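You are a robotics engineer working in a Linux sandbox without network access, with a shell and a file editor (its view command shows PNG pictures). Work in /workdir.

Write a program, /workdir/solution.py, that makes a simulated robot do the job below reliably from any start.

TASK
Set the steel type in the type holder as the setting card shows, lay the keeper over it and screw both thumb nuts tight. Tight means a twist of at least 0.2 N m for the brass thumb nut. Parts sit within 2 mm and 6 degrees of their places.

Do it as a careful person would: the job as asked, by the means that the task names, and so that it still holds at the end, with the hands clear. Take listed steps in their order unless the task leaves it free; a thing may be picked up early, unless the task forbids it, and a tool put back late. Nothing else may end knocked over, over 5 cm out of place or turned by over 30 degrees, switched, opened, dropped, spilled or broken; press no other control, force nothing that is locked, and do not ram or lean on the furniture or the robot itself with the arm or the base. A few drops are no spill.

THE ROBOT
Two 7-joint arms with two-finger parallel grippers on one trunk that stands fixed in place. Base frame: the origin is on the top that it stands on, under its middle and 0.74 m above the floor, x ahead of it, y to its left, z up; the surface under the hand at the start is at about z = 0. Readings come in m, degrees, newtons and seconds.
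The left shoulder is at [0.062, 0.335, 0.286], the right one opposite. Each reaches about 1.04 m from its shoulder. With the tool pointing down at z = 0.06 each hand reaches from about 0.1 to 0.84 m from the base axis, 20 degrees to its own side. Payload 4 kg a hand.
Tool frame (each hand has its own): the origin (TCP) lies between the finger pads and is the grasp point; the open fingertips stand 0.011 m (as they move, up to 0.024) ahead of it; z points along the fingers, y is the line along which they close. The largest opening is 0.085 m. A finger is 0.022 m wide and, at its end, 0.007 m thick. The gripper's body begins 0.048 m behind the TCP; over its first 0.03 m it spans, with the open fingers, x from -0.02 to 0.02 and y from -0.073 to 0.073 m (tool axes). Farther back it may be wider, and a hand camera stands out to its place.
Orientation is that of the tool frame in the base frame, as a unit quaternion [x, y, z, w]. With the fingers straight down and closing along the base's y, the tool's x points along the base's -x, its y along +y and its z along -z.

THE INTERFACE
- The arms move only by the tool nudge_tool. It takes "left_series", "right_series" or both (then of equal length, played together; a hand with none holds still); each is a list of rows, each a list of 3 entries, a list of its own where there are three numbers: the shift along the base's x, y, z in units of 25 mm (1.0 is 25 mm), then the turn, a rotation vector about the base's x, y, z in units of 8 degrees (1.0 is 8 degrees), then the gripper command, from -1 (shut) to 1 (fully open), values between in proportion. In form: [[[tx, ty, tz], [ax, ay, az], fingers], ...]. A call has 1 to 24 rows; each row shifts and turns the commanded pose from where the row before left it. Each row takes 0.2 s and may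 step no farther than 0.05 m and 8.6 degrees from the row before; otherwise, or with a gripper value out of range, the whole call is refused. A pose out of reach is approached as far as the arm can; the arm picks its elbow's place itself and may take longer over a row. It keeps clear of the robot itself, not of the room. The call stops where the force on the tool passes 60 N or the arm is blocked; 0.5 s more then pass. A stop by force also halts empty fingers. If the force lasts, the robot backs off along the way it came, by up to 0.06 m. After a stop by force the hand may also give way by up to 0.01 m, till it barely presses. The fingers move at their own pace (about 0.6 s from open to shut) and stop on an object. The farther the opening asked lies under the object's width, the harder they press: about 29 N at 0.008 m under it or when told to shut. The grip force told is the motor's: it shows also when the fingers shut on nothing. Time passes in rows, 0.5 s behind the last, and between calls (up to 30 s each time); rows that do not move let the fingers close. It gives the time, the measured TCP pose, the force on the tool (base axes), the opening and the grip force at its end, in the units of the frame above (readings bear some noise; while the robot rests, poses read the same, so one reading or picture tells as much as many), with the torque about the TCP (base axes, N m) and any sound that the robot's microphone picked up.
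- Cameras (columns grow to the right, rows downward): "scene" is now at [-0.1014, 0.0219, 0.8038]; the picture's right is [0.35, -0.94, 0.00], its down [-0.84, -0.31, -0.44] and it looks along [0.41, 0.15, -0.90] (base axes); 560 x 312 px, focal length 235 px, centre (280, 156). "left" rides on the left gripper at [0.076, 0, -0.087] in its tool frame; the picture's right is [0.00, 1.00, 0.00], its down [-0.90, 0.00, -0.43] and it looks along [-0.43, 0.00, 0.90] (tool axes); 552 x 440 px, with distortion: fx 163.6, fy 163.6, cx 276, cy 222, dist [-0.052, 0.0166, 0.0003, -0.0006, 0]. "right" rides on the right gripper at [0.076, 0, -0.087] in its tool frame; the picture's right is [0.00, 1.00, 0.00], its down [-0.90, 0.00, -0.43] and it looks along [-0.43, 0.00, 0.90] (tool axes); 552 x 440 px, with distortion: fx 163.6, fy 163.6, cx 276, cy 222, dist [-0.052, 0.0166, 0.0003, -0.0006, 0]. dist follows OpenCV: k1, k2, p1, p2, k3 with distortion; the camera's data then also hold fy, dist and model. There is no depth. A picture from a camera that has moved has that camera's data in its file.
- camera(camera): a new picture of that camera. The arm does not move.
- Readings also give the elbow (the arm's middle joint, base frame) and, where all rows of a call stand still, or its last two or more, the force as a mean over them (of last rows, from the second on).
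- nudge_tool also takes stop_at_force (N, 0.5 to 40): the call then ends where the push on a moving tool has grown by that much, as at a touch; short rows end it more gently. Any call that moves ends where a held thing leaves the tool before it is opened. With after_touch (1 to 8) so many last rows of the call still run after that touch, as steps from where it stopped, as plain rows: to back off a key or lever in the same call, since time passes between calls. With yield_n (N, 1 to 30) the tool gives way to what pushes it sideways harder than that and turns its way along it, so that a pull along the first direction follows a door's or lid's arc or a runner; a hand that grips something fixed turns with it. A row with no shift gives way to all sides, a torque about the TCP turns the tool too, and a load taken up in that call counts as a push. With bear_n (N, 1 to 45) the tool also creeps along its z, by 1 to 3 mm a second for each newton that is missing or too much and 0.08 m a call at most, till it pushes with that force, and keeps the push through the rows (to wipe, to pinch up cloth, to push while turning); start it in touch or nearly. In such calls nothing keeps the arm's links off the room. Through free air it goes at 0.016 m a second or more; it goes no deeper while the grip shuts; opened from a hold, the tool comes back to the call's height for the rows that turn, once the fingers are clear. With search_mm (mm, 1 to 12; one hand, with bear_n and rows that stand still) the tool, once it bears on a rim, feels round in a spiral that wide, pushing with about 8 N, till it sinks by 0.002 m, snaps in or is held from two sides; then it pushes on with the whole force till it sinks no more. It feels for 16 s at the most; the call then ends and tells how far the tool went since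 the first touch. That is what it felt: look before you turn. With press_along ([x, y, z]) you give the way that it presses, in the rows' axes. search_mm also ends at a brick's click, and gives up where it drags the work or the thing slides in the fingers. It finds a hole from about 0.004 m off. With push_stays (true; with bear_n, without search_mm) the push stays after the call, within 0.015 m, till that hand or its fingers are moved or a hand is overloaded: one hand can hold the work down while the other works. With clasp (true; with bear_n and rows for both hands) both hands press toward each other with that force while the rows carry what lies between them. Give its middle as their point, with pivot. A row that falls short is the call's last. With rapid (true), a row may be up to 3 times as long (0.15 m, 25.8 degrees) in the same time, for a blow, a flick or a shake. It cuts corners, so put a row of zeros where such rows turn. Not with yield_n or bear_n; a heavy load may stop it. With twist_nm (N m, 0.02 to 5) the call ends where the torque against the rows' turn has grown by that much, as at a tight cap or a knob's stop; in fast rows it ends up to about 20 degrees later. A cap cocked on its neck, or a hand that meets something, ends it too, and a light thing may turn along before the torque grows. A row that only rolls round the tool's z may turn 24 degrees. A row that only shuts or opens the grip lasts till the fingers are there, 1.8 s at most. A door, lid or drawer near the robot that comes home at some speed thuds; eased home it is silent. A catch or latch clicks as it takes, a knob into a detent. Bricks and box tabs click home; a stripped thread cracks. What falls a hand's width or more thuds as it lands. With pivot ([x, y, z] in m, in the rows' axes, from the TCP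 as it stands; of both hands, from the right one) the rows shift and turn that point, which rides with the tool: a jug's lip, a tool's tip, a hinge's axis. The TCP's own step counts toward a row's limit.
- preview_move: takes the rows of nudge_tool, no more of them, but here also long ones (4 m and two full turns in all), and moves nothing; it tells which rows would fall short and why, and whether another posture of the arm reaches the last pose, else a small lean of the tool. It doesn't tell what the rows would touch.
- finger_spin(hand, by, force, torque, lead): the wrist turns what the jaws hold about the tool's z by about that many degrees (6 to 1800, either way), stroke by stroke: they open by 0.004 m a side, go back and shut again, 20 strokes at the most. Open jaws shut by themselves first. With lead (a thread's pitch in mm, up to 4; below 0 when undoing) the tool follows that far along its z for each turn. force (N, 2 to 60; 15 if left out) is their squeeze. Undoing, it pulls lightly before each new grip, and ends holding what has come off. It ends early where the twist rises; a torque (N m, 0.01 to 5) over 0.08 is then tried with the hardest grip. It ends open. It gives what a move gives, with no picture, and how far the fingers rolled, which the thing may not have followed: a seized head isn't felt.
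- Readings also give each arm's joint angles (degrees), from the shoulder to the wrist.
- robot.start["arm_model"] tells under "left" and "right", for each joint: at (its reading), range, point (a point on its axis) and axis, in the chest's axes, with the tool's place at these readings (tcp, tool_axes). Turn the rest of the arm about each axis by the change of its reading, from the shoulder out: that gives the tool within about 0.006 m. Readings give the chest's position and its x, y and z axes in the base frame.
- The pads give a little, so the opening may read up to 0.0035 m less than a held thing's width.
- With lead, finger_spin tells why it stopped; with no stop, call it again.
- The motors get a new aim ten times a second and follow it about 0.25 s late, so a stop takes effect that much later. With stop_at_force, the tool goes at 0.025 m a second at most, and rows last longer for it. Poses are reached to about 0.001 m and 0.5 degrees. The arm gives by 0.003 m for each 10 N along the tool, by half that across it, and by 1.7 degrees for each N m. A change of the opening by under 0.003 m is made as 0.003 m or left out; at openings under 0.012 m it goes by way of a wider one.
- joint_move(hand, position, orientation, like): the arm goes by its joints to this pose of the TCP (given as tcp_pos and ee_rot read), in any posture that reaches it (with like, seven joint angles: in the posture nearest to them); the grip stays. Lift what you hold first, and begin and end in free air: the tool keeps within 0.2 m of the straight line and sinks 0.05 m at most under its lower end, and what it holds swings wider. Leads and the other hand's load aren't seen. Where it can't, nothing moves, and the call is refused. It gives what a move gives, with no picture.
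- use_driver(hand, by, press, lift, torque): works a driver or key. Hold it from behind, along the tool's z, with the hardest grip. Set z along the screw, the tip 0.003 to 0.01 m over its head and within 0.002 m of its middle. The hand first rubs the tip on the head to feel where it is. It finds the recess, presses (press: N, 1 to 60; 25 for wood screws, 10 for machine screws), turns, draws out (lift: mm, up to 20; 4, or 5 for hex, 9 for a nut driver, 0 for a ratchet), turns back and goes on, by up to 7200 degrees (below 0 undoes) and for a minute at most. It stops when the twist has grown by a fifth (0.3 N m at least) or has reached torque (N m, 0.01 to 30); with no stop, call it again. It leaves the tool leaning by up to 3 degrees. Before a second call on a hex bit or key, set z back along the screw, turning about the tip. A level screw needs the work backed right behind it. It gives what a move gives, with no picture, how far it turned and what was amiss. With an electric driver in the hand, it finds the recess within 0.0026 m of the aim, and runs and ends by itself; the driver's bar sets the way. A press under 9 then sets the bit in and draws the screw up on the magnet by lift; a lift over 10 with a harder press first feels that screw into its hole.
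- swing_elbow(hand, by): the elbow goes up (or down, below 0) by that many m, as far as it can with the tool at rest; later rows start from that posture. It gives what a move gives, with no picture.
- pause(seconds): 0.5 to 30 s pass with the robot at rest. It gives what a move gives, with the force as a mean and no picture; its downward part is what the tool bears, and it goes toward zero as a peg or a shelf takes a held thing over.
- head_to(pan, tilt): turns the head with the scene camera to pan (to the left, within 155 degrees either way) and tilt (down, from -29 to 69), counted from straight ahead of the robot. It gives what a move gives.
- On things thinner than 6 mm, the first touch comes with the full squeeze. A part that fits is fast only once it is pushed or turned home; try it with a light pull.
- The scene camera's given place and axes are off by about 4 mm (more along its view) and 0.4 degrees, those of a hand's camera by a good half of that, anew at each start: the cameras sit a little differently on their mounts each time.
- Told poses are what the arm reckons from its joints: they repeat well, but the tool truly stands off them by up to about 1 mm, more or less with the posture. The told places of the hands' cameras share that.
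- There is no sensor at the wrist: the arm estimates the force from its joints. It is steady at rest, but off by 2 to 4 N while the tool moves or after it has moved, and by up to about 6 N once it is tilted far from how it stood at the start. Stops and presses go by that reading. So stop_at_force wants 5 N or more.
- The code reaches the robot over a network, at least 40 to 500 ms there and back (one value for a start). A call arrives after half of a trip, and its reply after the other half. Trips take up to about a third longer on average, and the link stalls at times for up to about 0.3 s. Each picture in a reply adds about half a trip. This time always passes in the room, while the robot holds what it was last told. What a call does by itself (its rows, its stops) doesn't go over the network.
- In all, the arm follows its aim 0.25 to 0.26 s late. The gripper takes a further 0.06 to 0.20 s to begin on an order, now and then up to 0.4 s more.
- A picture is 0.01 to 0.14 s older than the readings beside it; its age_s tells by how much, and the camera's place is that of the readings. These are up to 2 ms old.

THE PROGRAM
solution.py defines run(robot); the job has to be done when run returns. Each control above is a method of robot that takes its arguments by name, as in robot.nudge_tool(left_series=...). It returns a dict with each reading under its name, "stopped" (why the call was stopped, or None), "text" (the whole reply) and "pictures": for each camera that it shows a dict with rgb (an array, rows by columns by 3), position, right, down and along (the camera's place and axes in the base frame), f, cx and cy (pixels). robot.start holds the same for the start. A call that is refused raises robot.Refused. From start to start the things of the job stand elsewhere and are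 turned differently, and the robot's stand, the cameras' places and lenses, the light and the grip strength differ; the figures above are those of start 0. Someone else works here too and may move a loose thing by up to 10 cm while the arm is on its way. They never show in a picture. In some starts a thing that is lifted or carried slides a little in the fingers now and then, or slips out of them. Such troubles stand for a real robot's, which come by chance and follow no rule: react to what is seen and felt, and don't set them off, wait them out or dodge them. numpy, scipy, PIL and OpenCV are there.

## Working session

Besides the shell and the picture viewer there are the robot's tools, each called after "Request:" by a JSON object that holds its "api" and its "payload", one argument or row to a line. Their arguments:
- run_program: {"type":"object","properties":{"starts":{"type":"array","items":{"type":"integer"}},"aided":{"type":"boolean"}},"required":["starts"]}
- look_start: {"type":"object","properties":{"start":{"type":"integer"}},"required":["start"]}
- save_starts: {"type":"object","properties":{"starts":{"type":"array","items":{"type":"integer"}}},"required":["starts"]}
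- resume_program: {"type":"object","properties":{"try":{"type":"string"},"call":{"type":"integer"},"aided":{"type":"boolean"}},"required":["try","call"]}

Start 0 reads:
clock: 0.0
left_tcp_pos: [0.4062, 0.4782, 0.3367]
left_ee_rot: [0.0, 1.0, 0.0, 0.0]
left_ft_force: [0.0, 0.0, 0.0]
left_ft_torque: [0.0, 0.0, 0.0]
left_width: 0.0853
left_finger_force: 0.2
left_joint angles: [19.1, 11.4, 52.4, 92.3, -9.1, 80.8, -145.7]
left_elbow: [0.1461, 0.3089, 0.6971]
right_tcp_pos: [0.3718, 0.0585, 0.3239]
right_ee_rot: [0.0, 1.0, 0.001, -0.001]
right_ft_force: [0.0, 0.0, 0.0]
right_ft_torque: [0.0, 0.0, 0.0]
right_width: 0.0853
right_finger_force: 0.1
right_joint angles: [52.3, 26.0, 2.1, 69.5, -1.0, 84.5, 129.7]
right_elbow: [0.1768, -0.187, 0.6639]
chest position: [0.0002, -0.0, 0.2855]
chest axes: [[1.0, -0.0002, 0.0], [0.0002, 1.0, 0.0], [0.0, 0.0, 1.0]]
head pan, tilt: [20.4, 64.0]
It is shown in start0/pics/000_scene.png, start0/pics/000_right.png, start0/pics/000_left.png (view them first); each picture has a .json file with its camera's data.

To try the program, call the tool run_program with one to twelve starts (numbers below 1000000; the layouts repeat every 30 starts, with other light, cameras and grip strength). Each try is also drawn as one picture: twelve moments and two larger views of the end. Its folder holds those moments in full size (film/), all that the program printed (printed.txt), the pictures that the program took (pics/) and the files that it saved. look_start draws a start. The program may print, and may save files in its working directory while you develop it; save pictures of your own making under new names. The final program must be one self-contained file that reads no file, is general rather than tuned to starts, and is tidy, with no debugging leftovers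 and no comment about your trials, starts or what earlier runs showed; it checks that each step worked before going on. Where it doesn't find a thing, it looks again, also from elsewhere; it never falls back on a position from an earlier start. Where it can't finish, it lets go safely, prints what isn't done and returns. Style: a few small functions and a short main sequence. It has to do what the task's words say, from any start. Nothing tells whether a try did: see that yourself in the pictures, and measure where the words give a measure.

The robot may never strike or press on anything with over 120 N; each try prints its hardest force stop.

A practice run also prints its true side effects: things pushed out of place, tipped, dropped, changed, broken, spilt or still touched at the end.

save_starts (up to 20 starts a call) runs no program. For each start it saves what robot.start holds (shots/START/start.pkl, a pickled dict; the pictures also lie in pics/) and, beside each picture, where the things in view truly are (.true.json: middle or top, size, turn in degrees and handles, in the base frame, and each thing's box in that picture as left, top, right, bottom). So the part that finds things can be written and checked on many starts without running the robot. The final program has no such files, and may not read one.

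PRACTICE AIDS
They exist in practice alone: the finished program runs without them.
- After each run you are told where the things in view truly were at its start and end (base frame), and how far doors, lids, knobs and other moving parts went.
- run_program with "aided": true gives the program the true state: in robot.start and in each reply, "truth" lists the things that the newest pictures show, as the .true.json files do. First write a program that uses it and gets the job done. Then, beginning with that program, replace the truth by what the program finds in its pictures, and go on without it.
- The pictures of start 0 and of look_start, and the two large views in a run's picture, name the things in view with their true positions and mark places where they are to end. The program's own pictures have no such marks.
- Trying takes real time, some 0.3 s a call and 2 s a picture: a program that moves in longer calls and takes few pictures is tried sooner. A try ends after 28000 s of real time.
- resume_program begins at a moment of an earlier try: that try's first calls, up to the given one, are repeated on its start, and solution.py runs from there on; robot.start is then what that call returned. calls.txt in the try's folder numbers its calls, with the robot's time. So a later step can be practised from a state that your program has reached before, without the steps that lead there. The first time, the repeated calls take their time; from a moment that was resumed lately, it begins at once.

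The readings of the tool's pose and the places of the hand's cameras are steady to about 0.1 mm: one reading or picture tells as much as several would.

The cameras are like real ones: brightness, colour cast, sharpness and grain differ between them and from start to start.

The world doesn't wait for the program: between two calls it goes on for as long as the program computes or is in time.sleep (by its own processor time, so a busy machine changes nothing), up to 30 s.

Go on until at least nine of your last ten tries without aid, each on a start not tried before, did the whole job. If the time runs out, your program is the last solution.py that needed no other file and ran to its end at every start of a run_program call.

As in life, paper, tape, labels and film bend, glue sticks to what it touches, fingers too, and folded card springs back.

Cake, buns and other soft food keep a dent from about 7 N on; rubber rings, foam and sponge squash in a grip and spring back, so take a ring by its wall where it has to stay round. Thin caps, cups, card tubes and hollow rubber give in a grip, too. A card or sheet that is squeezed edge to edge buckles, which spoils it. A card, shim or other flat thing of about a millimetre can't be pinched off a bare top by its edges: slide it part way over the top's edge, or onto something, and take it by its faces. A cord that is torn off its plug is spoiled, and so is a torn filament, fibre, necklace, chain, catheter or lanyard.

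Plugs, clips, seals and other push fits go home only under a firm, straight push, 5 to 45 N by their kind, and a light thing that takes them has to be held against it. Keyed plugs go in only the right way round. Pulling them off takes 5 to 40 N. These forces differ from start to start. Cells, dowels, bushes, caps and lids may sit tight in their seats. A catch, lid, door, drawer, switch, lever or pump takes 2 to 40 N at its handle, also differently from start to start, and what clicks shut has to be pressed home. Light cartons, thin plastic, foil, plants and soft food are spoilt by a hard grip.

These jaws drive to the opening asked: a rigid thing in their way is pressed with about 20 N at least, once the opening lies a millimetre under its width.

```bash
cd /workdir; ls -laR . | head -50; cat start0/pics/*.json; nproc; free -g; python3 -c "import cv2, scipy, numpy; print(cv2.__version__, scipy.__version__, numpy.__version__)"
```

```text
.:
total 16
drwxr-xr-x  4 agent agent 4096 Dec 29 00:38 .
drwxr-xr-x 22 root  root  4096 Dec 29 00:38 ..
drwxr-xr-x  2 agent agent 4096 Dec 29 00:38 pics
drwxr-xr-x  3 agent agent 4096 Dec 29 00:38 start0

./pics:
total 8
drwxr-xr-x 2 agent agent 4096 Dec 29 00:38 .
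drwxr-xr-x 4 agent agent 4096 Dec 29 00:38 ..

./start0:
total 12
drwxr-xr-x 3 agent agent 4096 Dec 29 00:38 .
drwxr-xr-x 4 agent agent 4096 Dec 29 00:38 ..
drwxr-xr-x 2 agent agent 4096 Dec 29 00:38 pics

./start0/pics:
total 992
drwxr-xr-x 2 agent agent   4096 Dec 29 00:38 .
drwxr-xr-x 3 agent agent   4096 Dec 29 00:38 ..
-rw-r--r-- 1 agent agent    272 Jan  1  1970 000_left.json
-rw-r--r-- 1 agent agent 324922 Jan  1  1970 000_left.png
-rw-r--r-- 1 agent agent    272 Jan  1  1970 000_right.json
-rw-r--r-- 1 agent agent 373961 Jan  1  1970 000_right.png
-rw-r--r-- 1 agent agent    199 Jan  1  1970 000_scene.json
-rw-r--r-- 1 agent agent 287793 Jan  1  1970 000_scene.png
{"position": [0.3289, 0.4792, 0.4248], "right": [0.0011, 1.0, 0.0015], "down": [0.9022, -0.0016, 0.4313], "along": [0.4313, 0.0009, -0.9022], "f": 163.6, "cx": 276.0, "cy": 222.0, "fy": 163.6, "dist": [-0.052, 0.0166, 0.0003, -0.0006, 0], "model": "radial", "age_s": 0.04}{"position": [0.2963, 0.0587, 0.4104], "right": [0.0012, 1.0, 0.0023], "down": [0.9031, -0.002, 0.4295], "along": [0.4295, 0.0015, -0.9031], "f": 163.6, "cx": 276.0, "cy": 222.0, "fy": 163.6, "dist": [-0.052, 0.0166, 0.0003, -0.0006, 0], "model": "radial", "age_s": 0.023}{"position": [-0.1014, 0.0219, 0.8038], "right": [0.3492, -0.9371, 0.0], "down": [-0.8419, -0.3137, -0.4391], "along": [0.4115, 0.1533, -0.8984], "f": 234.6, "cx": 280.0, "cy": 156.0, "age_s": 0.048}2
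               total        used        free      shared  buff/cache   available
Mem:               3           0           3           0           0           3
Swap:              0           0           0
4.12.0 1.16.1 2.3.5
```

View /workdir/start0/pics/000_scene.png

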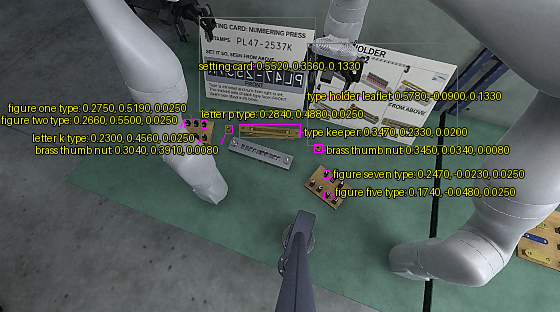

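View /workdir/start0/pics/000_right.png

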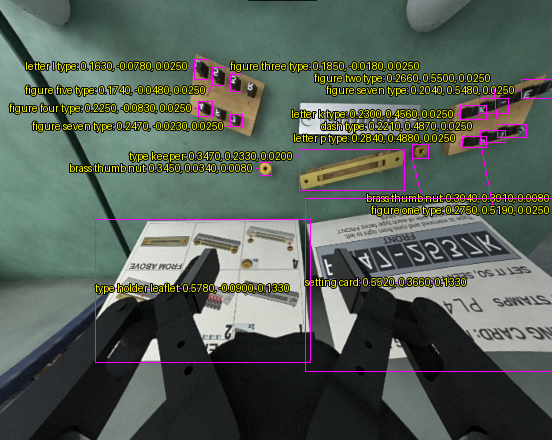

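View /workdir/start0/pics/000_left.png

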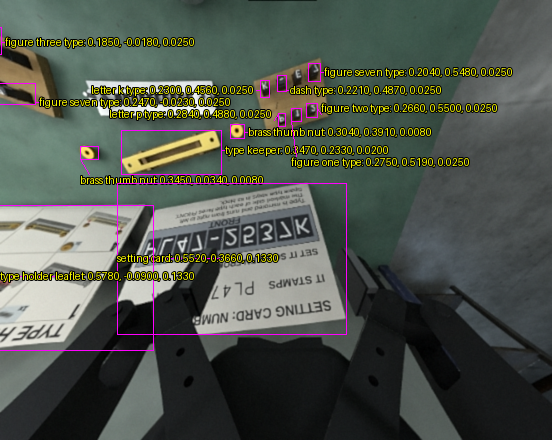

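Request:
{"api": "save_starts", "payload": {
  "starts": [0,1,2,3,4,5,6,7,8,9,10,11,12,13,14]
}}

```text
shots/0: start.pkl, pics/000_scene.true.json, pics/000_right.true.json, pics/000_left.true.json
shots/1: start.pkl, pics/000_scene.true.json, pics/000_right.true.json, pics/000_left.true.json
shots/2: start.pkl, pics/000_scene.true.json, pics/000_right.true.json, pics/000_left.true.json
shots/3: start.pkl, pics/000_scene.true.json, pics/000_right.true.json, pics/000_left.true.json
shots/4: start.pkl, pics/000_scene.true.json, pics/000_right.true.json, pics/000_left.true.json
shots/5: start.pkl, pics/000_scene.true.json, pics/000_right.true.json, pics/000_left.true.json
shots/6: start.pkl, pics/000_scene.true.json, pics/000_right.true.json, pics/000_left.true.json
shots/7: start.pkl, pics/000_scene.true.json, pics/000_right.true.json, pics/000_left.true.json
shots/8: start.pkl, pics/000_scene.true.json, pics/000_right.true.json, pics/000_left.true.json
shots/9: start.pkl, pics/000_scene.true.json, pics/000_right.true.json, pics/000_left.true.json
shots/10: start.pkl, pics/000_scene.true.json, pics/000_right.true.json, pics/000_left.true.json
shots/11: start.pkl, pics/000_scene.true.json, pics/000_right.true.json, pics/000_left.true.json
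shots/12: start.pkl, pics/000_scene.true.json, pics/000_right.true.json, pics/000_left.true.json
shots/13: start.pkl, pics/000_scene.true.json, pics/000_right.true.json, pics/000_left.true.json
shots/14: start.pkl, pics/000_scene.true.json, pics/000_right.true.json, pics/000_left.true.json
```

Request:
{"api": "look_start", "payload": {
  "start": 1
}}

```text
clock: 0.0
left_tcp_pos: [0.5405, -0.0556, 0.2828]
left_ee_rot: [0.0, 1.0, 0.0, 0.0]
left_ft_force: [0.0, 0.0, 0.0]
left_ft_torque: [0.0, 0.0, 0.0]
left_width: 0.0852
left_finger_force: 0.0
left_joint angles: [31.9, 47.3, -20.5, 41.3, 14.9, 93.2, 134.7]
left_elbow: [0.3241, 0.1717, 0.573]
right_tcp_pos: [0.4177, -0.4674, 0.3144]
right_ee_rot: [0.001, 1.0, 0.0, -0.001]
right_ft_force: [0.0, 0.0, 0.0]
right_ft_torque: [0.0, 0.0, 0.0]
right_width: 0.0852
right_finger_force: 0.2
right_joint angles: [25.7, 15.4, 60.8, 94.6, -13.7, 78.2, -143.0]
right_elbow: [0.1689, -0.287, 0.6901]
chest position: [0.0, -0.0001, 0.2857]
chest axes: [[1.0, -0.0002, 0.0], [0.0002, 1.0, 0.0], [0.0, 0.0, 1.0]]
head pan, tilt: [-46.1, 58.5]
pictures: runs/002_start1/pics/000_scene.png, runs/002_start1/pics/000_right.png, runs/002_start1/pics/000_left.png
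```

```bash
cd /workdir; ls shots/0 shots/0/pics; cat shots/0/pics/000_scene.true.json; echo; cat shots/0/pics/000_left.true.json; python3 -c "
import pickle
d=pickle.load(open('shots/0/start.pkl','rb'))
for k,v in d.items():
    if k=='pictures':
        for c,p in v.items(): print(c,{a:(b if a!='rgb' else b.shape) for a,b in p.items()})
    else: print(k,':',v)
"
```

```text
shots/0:
pics
start.pkl

shots/0/pics:
000_left.json
000_left.png
000_left.true.json
000_right.json
000_right.png
000_right.true.json
000_scene.json
000_scene.png
000_scene.true.json
{"time_s": 0.0, "things": [{"name": "figure seven type", "centre": [0.204, 0.548, 0.025], "size": [0.012, 0.017, 0.038], "yaw": -74.0, "tilt": 0, "foot_top_z": [0.006, 0.044]}, {"name": "dash type", "centre": [0.221, 0.487, 0.025], "size": [0.012, 0.017, 0.038], "yaw": -74.0, "tilt": 0, "foot_top_z": [0.006, 0.044]}, {"name": "letter k type", "centre": [0.23, 0.456, 0.025], "size": [0.012, 0.017, 0.038], "yaw": -74.0, "tilt": 0, "foot_top_z": [0.006, 0.044], "box": [201, 133, 207, 141]}, {"name": "figure two type", "centre": [0.266, 0.55, 0.025], "size": [0.012, 0.017, 0.038], "yaw": -74.0, "tilt": 0, "foot_top_z": [0.006, 0.044], "box": [184, 119, 191, 127]}, {"name": "letter p type", "centre": [0.284, 0.488, 0.025], "size": [0.012, 0.017, 0.038], "yaw": -74.0, "tilt": 0, "foot_top_z": [0.006, 0.044], "box": [201, 120, 207, 128]}, {"name": "figure three type", "centre": [0.185, -0.018, 0.025], "size": [0.012, 0.017, 0.038], "yaw": -110.0, "tilt": 0, "foot_top_z": [0.006, 0.044]}, {"name": "figure five type", "centre": [0.174, -0.048, 0.025], "size": [0.012, 0.017, 0.038], "yaw": -110.0, "tilt": 0, "foot_top_z": [0.006, 0.044], "box": [324, 191, 331, 199]}, {"name": "letter l type", "centre": [0.163, -0.078, 0.025],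 "size": [0.012, 0.017, 0.038], "yaw": -110.0, "tilt": 0, "foot_top_z": [0.006, 0.044]}, {"name": "figure seven type", "centre": [0.247, -0.023, 0.025], "size": [0.012, 0.017, 0.038], "yaw": -110.0, "tilt": 0, "foot_top_z": [0.006, 0.044], "box": [323, 170, 329, 178]}, {"name": "figure four type", "centre": [0.225, -0.083, 0.025], "size": [0.012, 0.017, 0.038], "yaw": -110.0, "tilt": 0, "foot_top_z": [0.006, 0.044]}, {"name": "type keeper", "centre": [0.347, 0.233, 0.02], "size": [0.24, 0.034, 0.005], "yaw": -76.0, "tilt": 0, "foot_top_z": [0.018, 0.023], "box": [239, 124, 300, 137]}, {"name": "brass thumb nut", "centre": [0.304, 0.391, 0.008], "size": [0.027, 0.027, 0.016], "yaw": -78.0, "tilt": 0, "foot_top_z": [0.0, 0.016], "box": [225, 125, 232, 133]}, {"name": "brass thumb nut", "centre": [0.345, 0.034, 0.008], "size": [0.027, 0.027, 0.016], "yaw": -97.0, "tilt": 0, "foot_top_z": [0.0, 0.016], "box": [314, 144, 322, 152]}, {"name": "setting card", "centre": [0.552, 0.366, 0.133], "size": [0.42, 0.193, 0.265], "yaw": -80.0, "tilt": 0, "foot_top_z": [0.0, 0.265], "box": [199, 17, 315, 111]}, {"name": "figure one type", "centre": [0.275, 0.519, 0.025], "size": [0.012, 0.017, 0.038], "yaw": -74.0, "tilt": 0, "foot_top_z": [0.006, 0.044], "box": [193, 119, 199, 127]}, {"name": "type holder leaflet", "centre": [0.578, -0.09, 0.133], "size": [0.42, 0.193, 0.265], "yaw": -89.0, "tilt": 0, "foot_top_z": [0.0, 0.265], "box": [307, 43, 457, 145]}]}
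{"time_s": 0.0, "things": [{"name": "figure seven type", "centre": [0.204, 0.548, 0.025], "size": [0.012, 0.017, 0.038], "yaw": -74.0, "tilt": 0, "foot_top_z": [0.006, 0.044], "box": [308, 63, 320, 81]}, {"name": "dash type", "centre": [0.221, 0.487, 0.025], "size": [0.012, 0.017, 0.038], "yaw": -74.0, "tilt": 0, "foot_top_z": [0.006, 0.044], "box": [277, 75, 286, 91]}, {"name": "letter k type", "centre": [0.23, 0.456, 0.025], "size": [0.012, 0.017, 0.038], "yaw": -74.0, "tilt": 0, "foot_top_z": [0.006, 0.044], "box": [260, 80, 269, 97]}, {"name": "figure two type", "centre": [0.266, 0.55, 0.025], "size": [0.012, 0.017, 0.038], "yaw": -74.0, "tilt": 0, "foot_top_z": [0.006, 0.044], "box": [306, 103, 317, 117]}, {"name": "letter p type", "centre": [0.284, 0.488, 0.025], "size": [0.012, 0.017, 0.038], "yaw": -74.0, "tilt": 0, "foot_top_z": [0.006, 0.044], "box": [278, 113, 285, 126]}, {"name": "figure three type", "centre": [0.185, -0.018, 0.025], "size": [0.012, 0.017, 0.038], "yaw": -110.0, "tilt": 0, "foot_top_z": [0.006, 0.044], "box": [-37, 27, 1, 54]}, {"name": "figure five type", "centre": [0.174, -0.048, 0.025], "size": [0.012, 0.017, 0.038], "yaw": -110.0, "tilt": 0, "foot_top_z": [0.006, 0.044]}, {"name": "letter l type", "centre": [0.163, -0.078, 0.025], "size": [0.012, 0.017, 0.038], "yaw": -110.0, "tilt": 0, "foot_top_z": [0.006, 0.044]}, {"name": "figure seven type", "centre": [0.247, -0.023, 0.025], "size": [0.012, 0.017, 0.038], "yaw": -110.0, "tilt": 0, "foot_top_z": [0.006, 0.044], "box": [-6, 83, 35, 104]}, {"name": "figure four type", "centre": [0.225, -0.083, 0.025], "size": [0.012, 0.017, 0.038], "yaw": -110.0, "tilt": 0, "foot_top_z": [0.006, 0.044]}, {"name": "type keeper", "centre": [0.347, 0.233, 0.02], "size": [0.24, 0.034, 0.005], "yaw": -76.0,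 "tilt": 0, "foot_top_z": [0.018, 0.023], "box": [121, 130, 221, 174]}, {"name": "brass thumb nut", "centre": [0.304, 0.391, 0.008], "size": [0.027, 0.027, 0.016], "yaw": -78.0, "tilt": 0, "foot_top_z": [0.0, 0.016], "box": [230, 124, 244, 138]}, {"name": "brass thumb nut", "centre": [0.345, 0.034, 0.008], "size": [0.027, 0.027, 0.016], "yaw": -97.0, "tilt": 0, "foot_top_z": [0.0, 0.016], "box": [80, 146, 98, 159]}, {"name": "setting card", "centre": [0.552, 0.366, 0.133], "size": [0.42, 0.193, 0.265], "yaw": -80.0, "tilt": 0, "foot_top_z": [0.0, 0.265], "box": [117, 183, 346, 334]}, {"name": "figure one type", "centre": [0.275, 0.519, 0.025], "size": [0.012, 0.017, 0.038], "yaw": -74.0, "tilt": 0, "foot_top_z": [0.006, 0.044], "box": [291, 108, 301, 121]}, {"name": "type holder leaflet", "centre": [0.578, -0.09, 0.133], "size": [0.42, 0.193, 0.265], "yaw": -89.0, "tilt": 0, "foot_top_z": [0.0, 0.265], "box": [-22, 205, 153, 350]}]}stopped : None
text : clock: 0.0
left_tcp_pos: [0.4062, 0.4782, 0.3367]
left_ee_rot: [0.0, 1.0, 0.0, 0.0]
left_ft_force: [0.0, 0.0, 0.0]
left_ft_torque: [0.0, 0.0, 0.0]
left_width: 0.0853
left_finger_force: 0.2
left_joint angles: [19.1, 11.4, 52.4, 92.3, -9.1, 80.8, -145.7]
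left_elbow: [0.1461, 0.3089, 0.6971]
right_tcp_pos: [0.3718, 0.0585, 0.3239]
right_ee_rot: [0.0, 1.0, 0.001, -0.001]
right_ft_force: [0.0, 0.0, 0.0]
right_ft_torque: [0.0, 0.0, 0.0]
right_width: 0.0853
right_finger_force: 0.1
right_joint angles: [52.3, 26.0, 2.1, 69.5, -1.0, 84.5, 129.7]
right_elbow: [0.1768, -0.187, 0.6639]
chest position: [0.0002, -0.0, 0.2855]
chest axes: [[1.0, -0.0002, 0.0], [0.0002, 1.0, 0.0], [0.0, 0.0, 1.0]]
head pan, tilt: [20.4, 64.0]
clock : 0.0
left_tcp_pos : [0.4062, 0.4782, 0.3367]
left_ee_rot : [0.0, 1.0, 0.0, 0.0]
left_ft_force : [0.0, 0.0, 0.0]
left_ft_torque : [0.0, 0.0, 0.0]
left_width : 0.0853
left_finger_force : 0.2
left_joint angles : [19.1, 11.4, 52.4, 92.3, -9.1, 80.8, -145.7]
left_elbow : [0.1461, 0.3089, 0.6971]
right_tcp_pos : [0.3718, 0.0585, 0.3239]
right_ee_rot : [0.0, 1.0, 0.001, -0.001]
right_ft_force : [0.0, 0.0, 0.0]
right_ft_torque : [0.0, 0.0, 0.0]
right_width : 0.0853
right_finger_force : 0.1
right_joint angles : [52.3, 26.0, 2.1, 69.5, -1.0, 84.5, 129.7]
right_elbow : [0.1768, -0.187, 0.6639]
chest position : [0.0002, -0.0, 0.2855]
chest axes : [[1.0, -0.0002, 0.0], [0.0002, 1.0, 0.0], [0.0, 0.0, 1.0]]
head pan, tilt : [20.4, 64.0]
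scene {'position': array([-0.1014,  0.0219,  0.8038]), 'right': array([ 0.3492, -0.9371,  0.    ]), 'down': array([-0.8419, -0.3137, -0.4391]), 'along': array([ 0.4115,  0.1533, -0.8984]), 'f': 234.6, 'cx': 280.0, 'cy': 156.0, 'age_s': 0.048, 'rgb': (312, 560, 3)}
right {'position': array([0.2963, 0.0587, 0.4104]), 'right': array([0.0012, 1.    , 0.0023]), 'down': array([ 0.9031, -0.002 ,  0.4295]), 'along': array([ 0.4295,  0.0015, -0.9031]), 'f': 163.6, 'cx': 276.0, 'cy': 222.0, 'fy': 163.6, 'dist': array([-0.052 ,  0.0166,  0.0003, -0.0006,  0.    ]), 'model': 'radial', 'age_s': 0.023, 'rgb': (440, 552, 3)}
left {'position': array([0.3289, 0.4792, 0.4248]), 'right': array([0.0011, 1.    , 0.0015]), 'down': array([ 0.9022, -0.0016,  0.4313]), 'along': array([ 4.313e-01,  9.000e-04, -9.022e-01]), 'f': 163.6, 'cx': 276.0, 'cy': 222.0, 'fy': 163.6, 'dist': array([-0.052 ,  0.0166,  0.0003, -0.0006,  0.    ]), 'model': 'radial', 'age_s': 0.04, 'rgb': (440, 552, 3)}
arm_model : {'left': {'at': [19.08, 11.38, 52.43, 92.29, -9.11, 80.78, -145.71], 'range': [[-175.0, 175.0], [-126.0, 126.0], [-175.0, 175.0], [2.0, 145.0], [-175.0, 175.0], [-117.0, 117.0], [-175.0, 175.0]], 'point': [[0.06, 0.33, -0.1283], [0.0618, 0.3351, 0.0], [0.1031, 0.3275, 0.2063], [0.1457, 0.3087, 0.4115], [0.3192, 0.4193, 0.3773], [0.4057, 0.478, 0.3604], [0.4059, 0.478, 0.193]], 'axis': [[0.0, 0.0, -1.0], [0.3268, 0.9451, 0.0], [0.1865, -0.0645, 0.9803], [-0.5352, 0.8301, 0.1564], [0.8158, 0.5559, -0.1594], [-0.5631, 0.8264, 0.0001], [0.0007, 0.0006, -1.0]], 'slides': [False, False, False, False, False, False, False], 'tcp': [0.406, 0.478, 0.0509], 'tool_axes': [[-1.0, 0.0003, -0.0007], [0.0003, 1.0, 0.0006], [0.0007, 0.0006, -1.0]]}, 'right': {'at': [52.27, 26.05, 2.09, 69.49, -1.02, 84.46, 129.67], 'range':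 [[-175.0, 175.0], [-126.0, 126.0], [-175.0, 175.0], [2.0, 145.0], [-175.0, 175.0], [-117.0, 117.0], [-175.0, 175.0]], 'point': [[0.06, -0.33, -0.1283], [0.0643, -0.3333, 0.0], [0.1258, -0.2641, 0.189], [0.1774, -0.187, 0.378], [0.305, -0.0233, 0.3578], [0.3722, 0.058, 0.3476], [0.3719, 0.0583, 0.1801]], 'axis': [[0.0, 0.0, 1.0], [-0.7909, 0.6119, 0.0], [-0.2687, -0.3473, -0.8984], [-0.7704, 0.6374, -0.016], [-0.6357, -0.7659, 0.0963], [-0.7694, 0.6388, 0.0017], [0.0011, -0.0013, 1.0]], 'slides': [False, False, False, False, False, False, False], 'tcp': [0.3718, 0.0585, 0.0381], 'tool_axes': [[-1.0, 0.0005, 0.0011], [0.0005, 1.0, 0.0013], [-0.0011, 0.0013, -1.0]]}}
```

Request:
{"api": "save_starts", "payload": {
  "starts": [15,16,17,18,19,20,21,22,23,24,25,26,27,28,29]
}}

```text
shots/15: start.pkl, pics/000_scene.true.json, pics/000_right.true.json, pics/000_left.true.json
shots/16: start.pkl, pics/000_scene.true.json, pics/000_right.true.json, pics/000_left.true.json
shots/17: start.pkl, pics/000_scene.true.json, pics/000_right.true.json, pics/000_left.true.json
shots/18: start.pkl, pics/000_scene.true.json, pics/000_right.true.json, pics/000_left.true.json
shots/19: start.pkl, pics/000_scene.true.json, pics/000_right.true.json, pics/000_left.true.json
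shots/20: start.pkl, pics/000_scene.true.json, pics/000_right.true.json, pics/000_left.true.json
shots/21: start.pkl, pics/000_scene.true.json, pics/000_right.true.json, pics/000_left.true.json
shots/22: start.pkl, pics/000_scene.true.json, pics/000_right.true.json, pics/000_left.true.json
shots/23: start.pkl, pics/000_scene.true.json, pics/000_right.true.json, pics/000_left.true.json
shots/24: start.pkl, pics/000_scene.true.json, pics/000_right.true.json, pics/000_left.true.json
shots/25: start.pkl, pics/000_scene.true.json, pics/000_right.true.json, pics/000_left.true.json
shots/26: start.pkl, pics/000_scene.true.json, pics/000_right.true.json, pics/000_left.true.json
shots/27: start.pkl, pics/000_scene.true.json, pics/000_right.true.json, pics/000_left.true.json
shots/28: start.pkl, pics/000_scene.true.json, pics/000_right.true.json, pics/000_left.true.json
shots/29: start.pkl, pics/000_scene.true.json, pics/000_right.true.json, pics/000_left.true.json
```

```bash
cd /workdir; mkdir -p tmp; cat > tools.py <<'E'
import cv2, numpy as np, pickle, json
def load(s): return pickle.load(open(f'/workdir/shots/{s}/start.pkl','rb'))
def up(im,k): return cv2.resize(im,None,fx=k,fy=k,interpolation=cv2.INTER_CUBIC)
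def save(n,im): cv2.imwrite(n,im[...,::-1] if im.ndim==3 else im)
def rd(n): return cv2.imread(n)[...,::-1].copy()
E
python3 -c "
from tools import *
d=load(0)
save('tmp/a.png',up(d['pictures']['scene']['rgb'],3))
save('tmp/b.png',up(d['pictures']['right']['rgb'][::-1,::-1],3))
save('tmp/c.png',up(d['pictures']['left']['rgb'][::-1,::-1],3))
"
```

```text
(no output)
```

View /workdir/tmp/a.png

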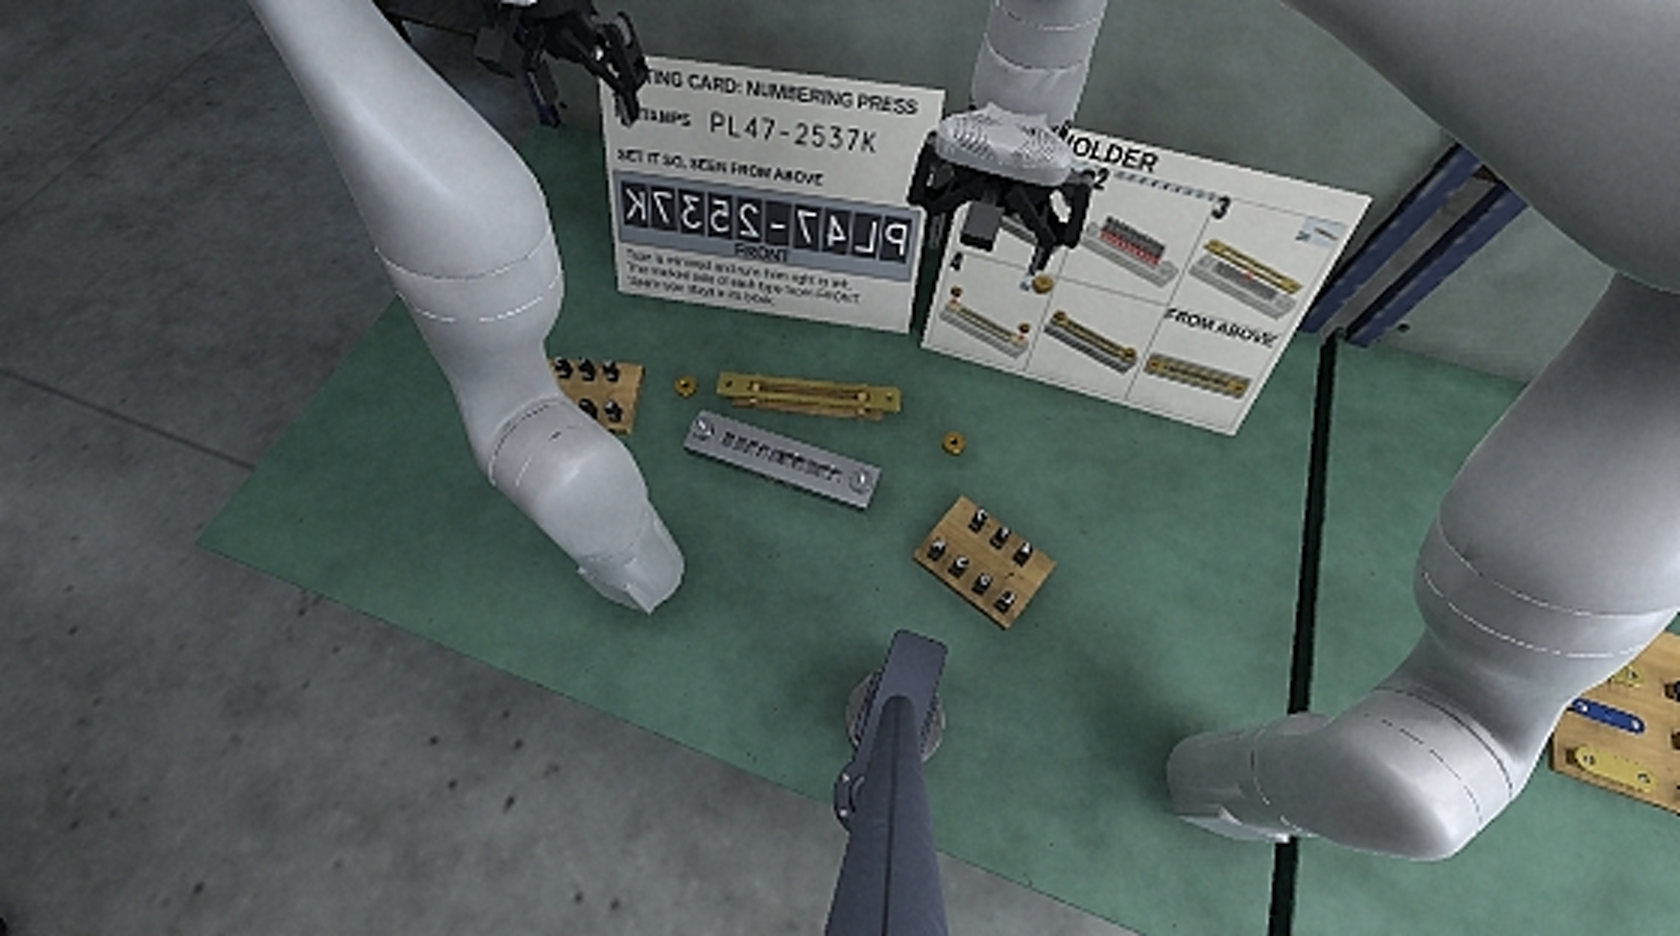

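View /workdir/tmp/b.png

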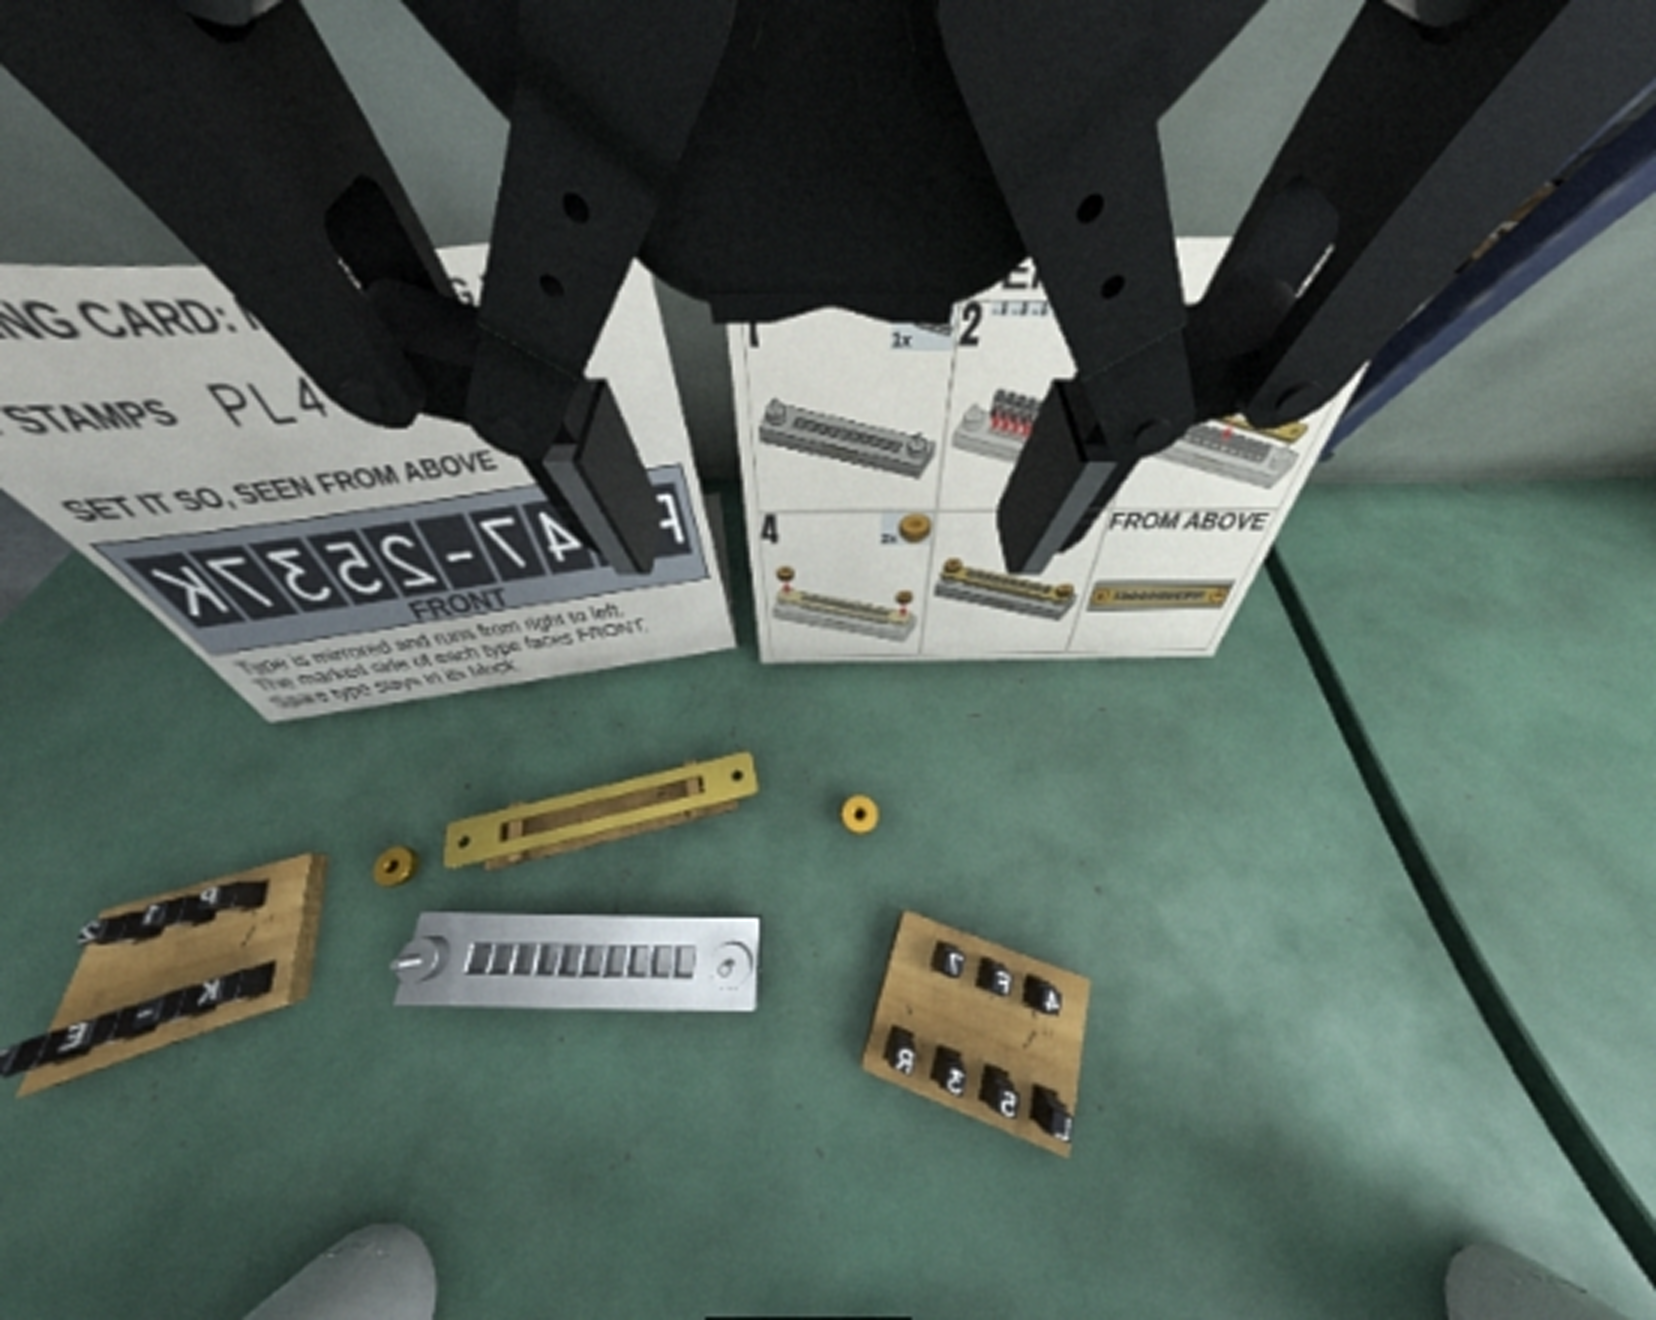

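```bash
cd /workdir; python3 -c "
from tools import *
for k in range(5):
    ims=[up(load(s)['pictures']['scene']['rgb'],1.6) for s in range(k*6,k*6+6)]
    for i,im in enumerate(ims): cv2.putText(im,str(k*6+i),(5,30),0,1,(255,255,0),2)
    save(f'tmp/m{k}.png',np.vstack([np.hstack(ims[i:i+2]) for i in (0,2,4)]))
"
```

```text
(no output)
```

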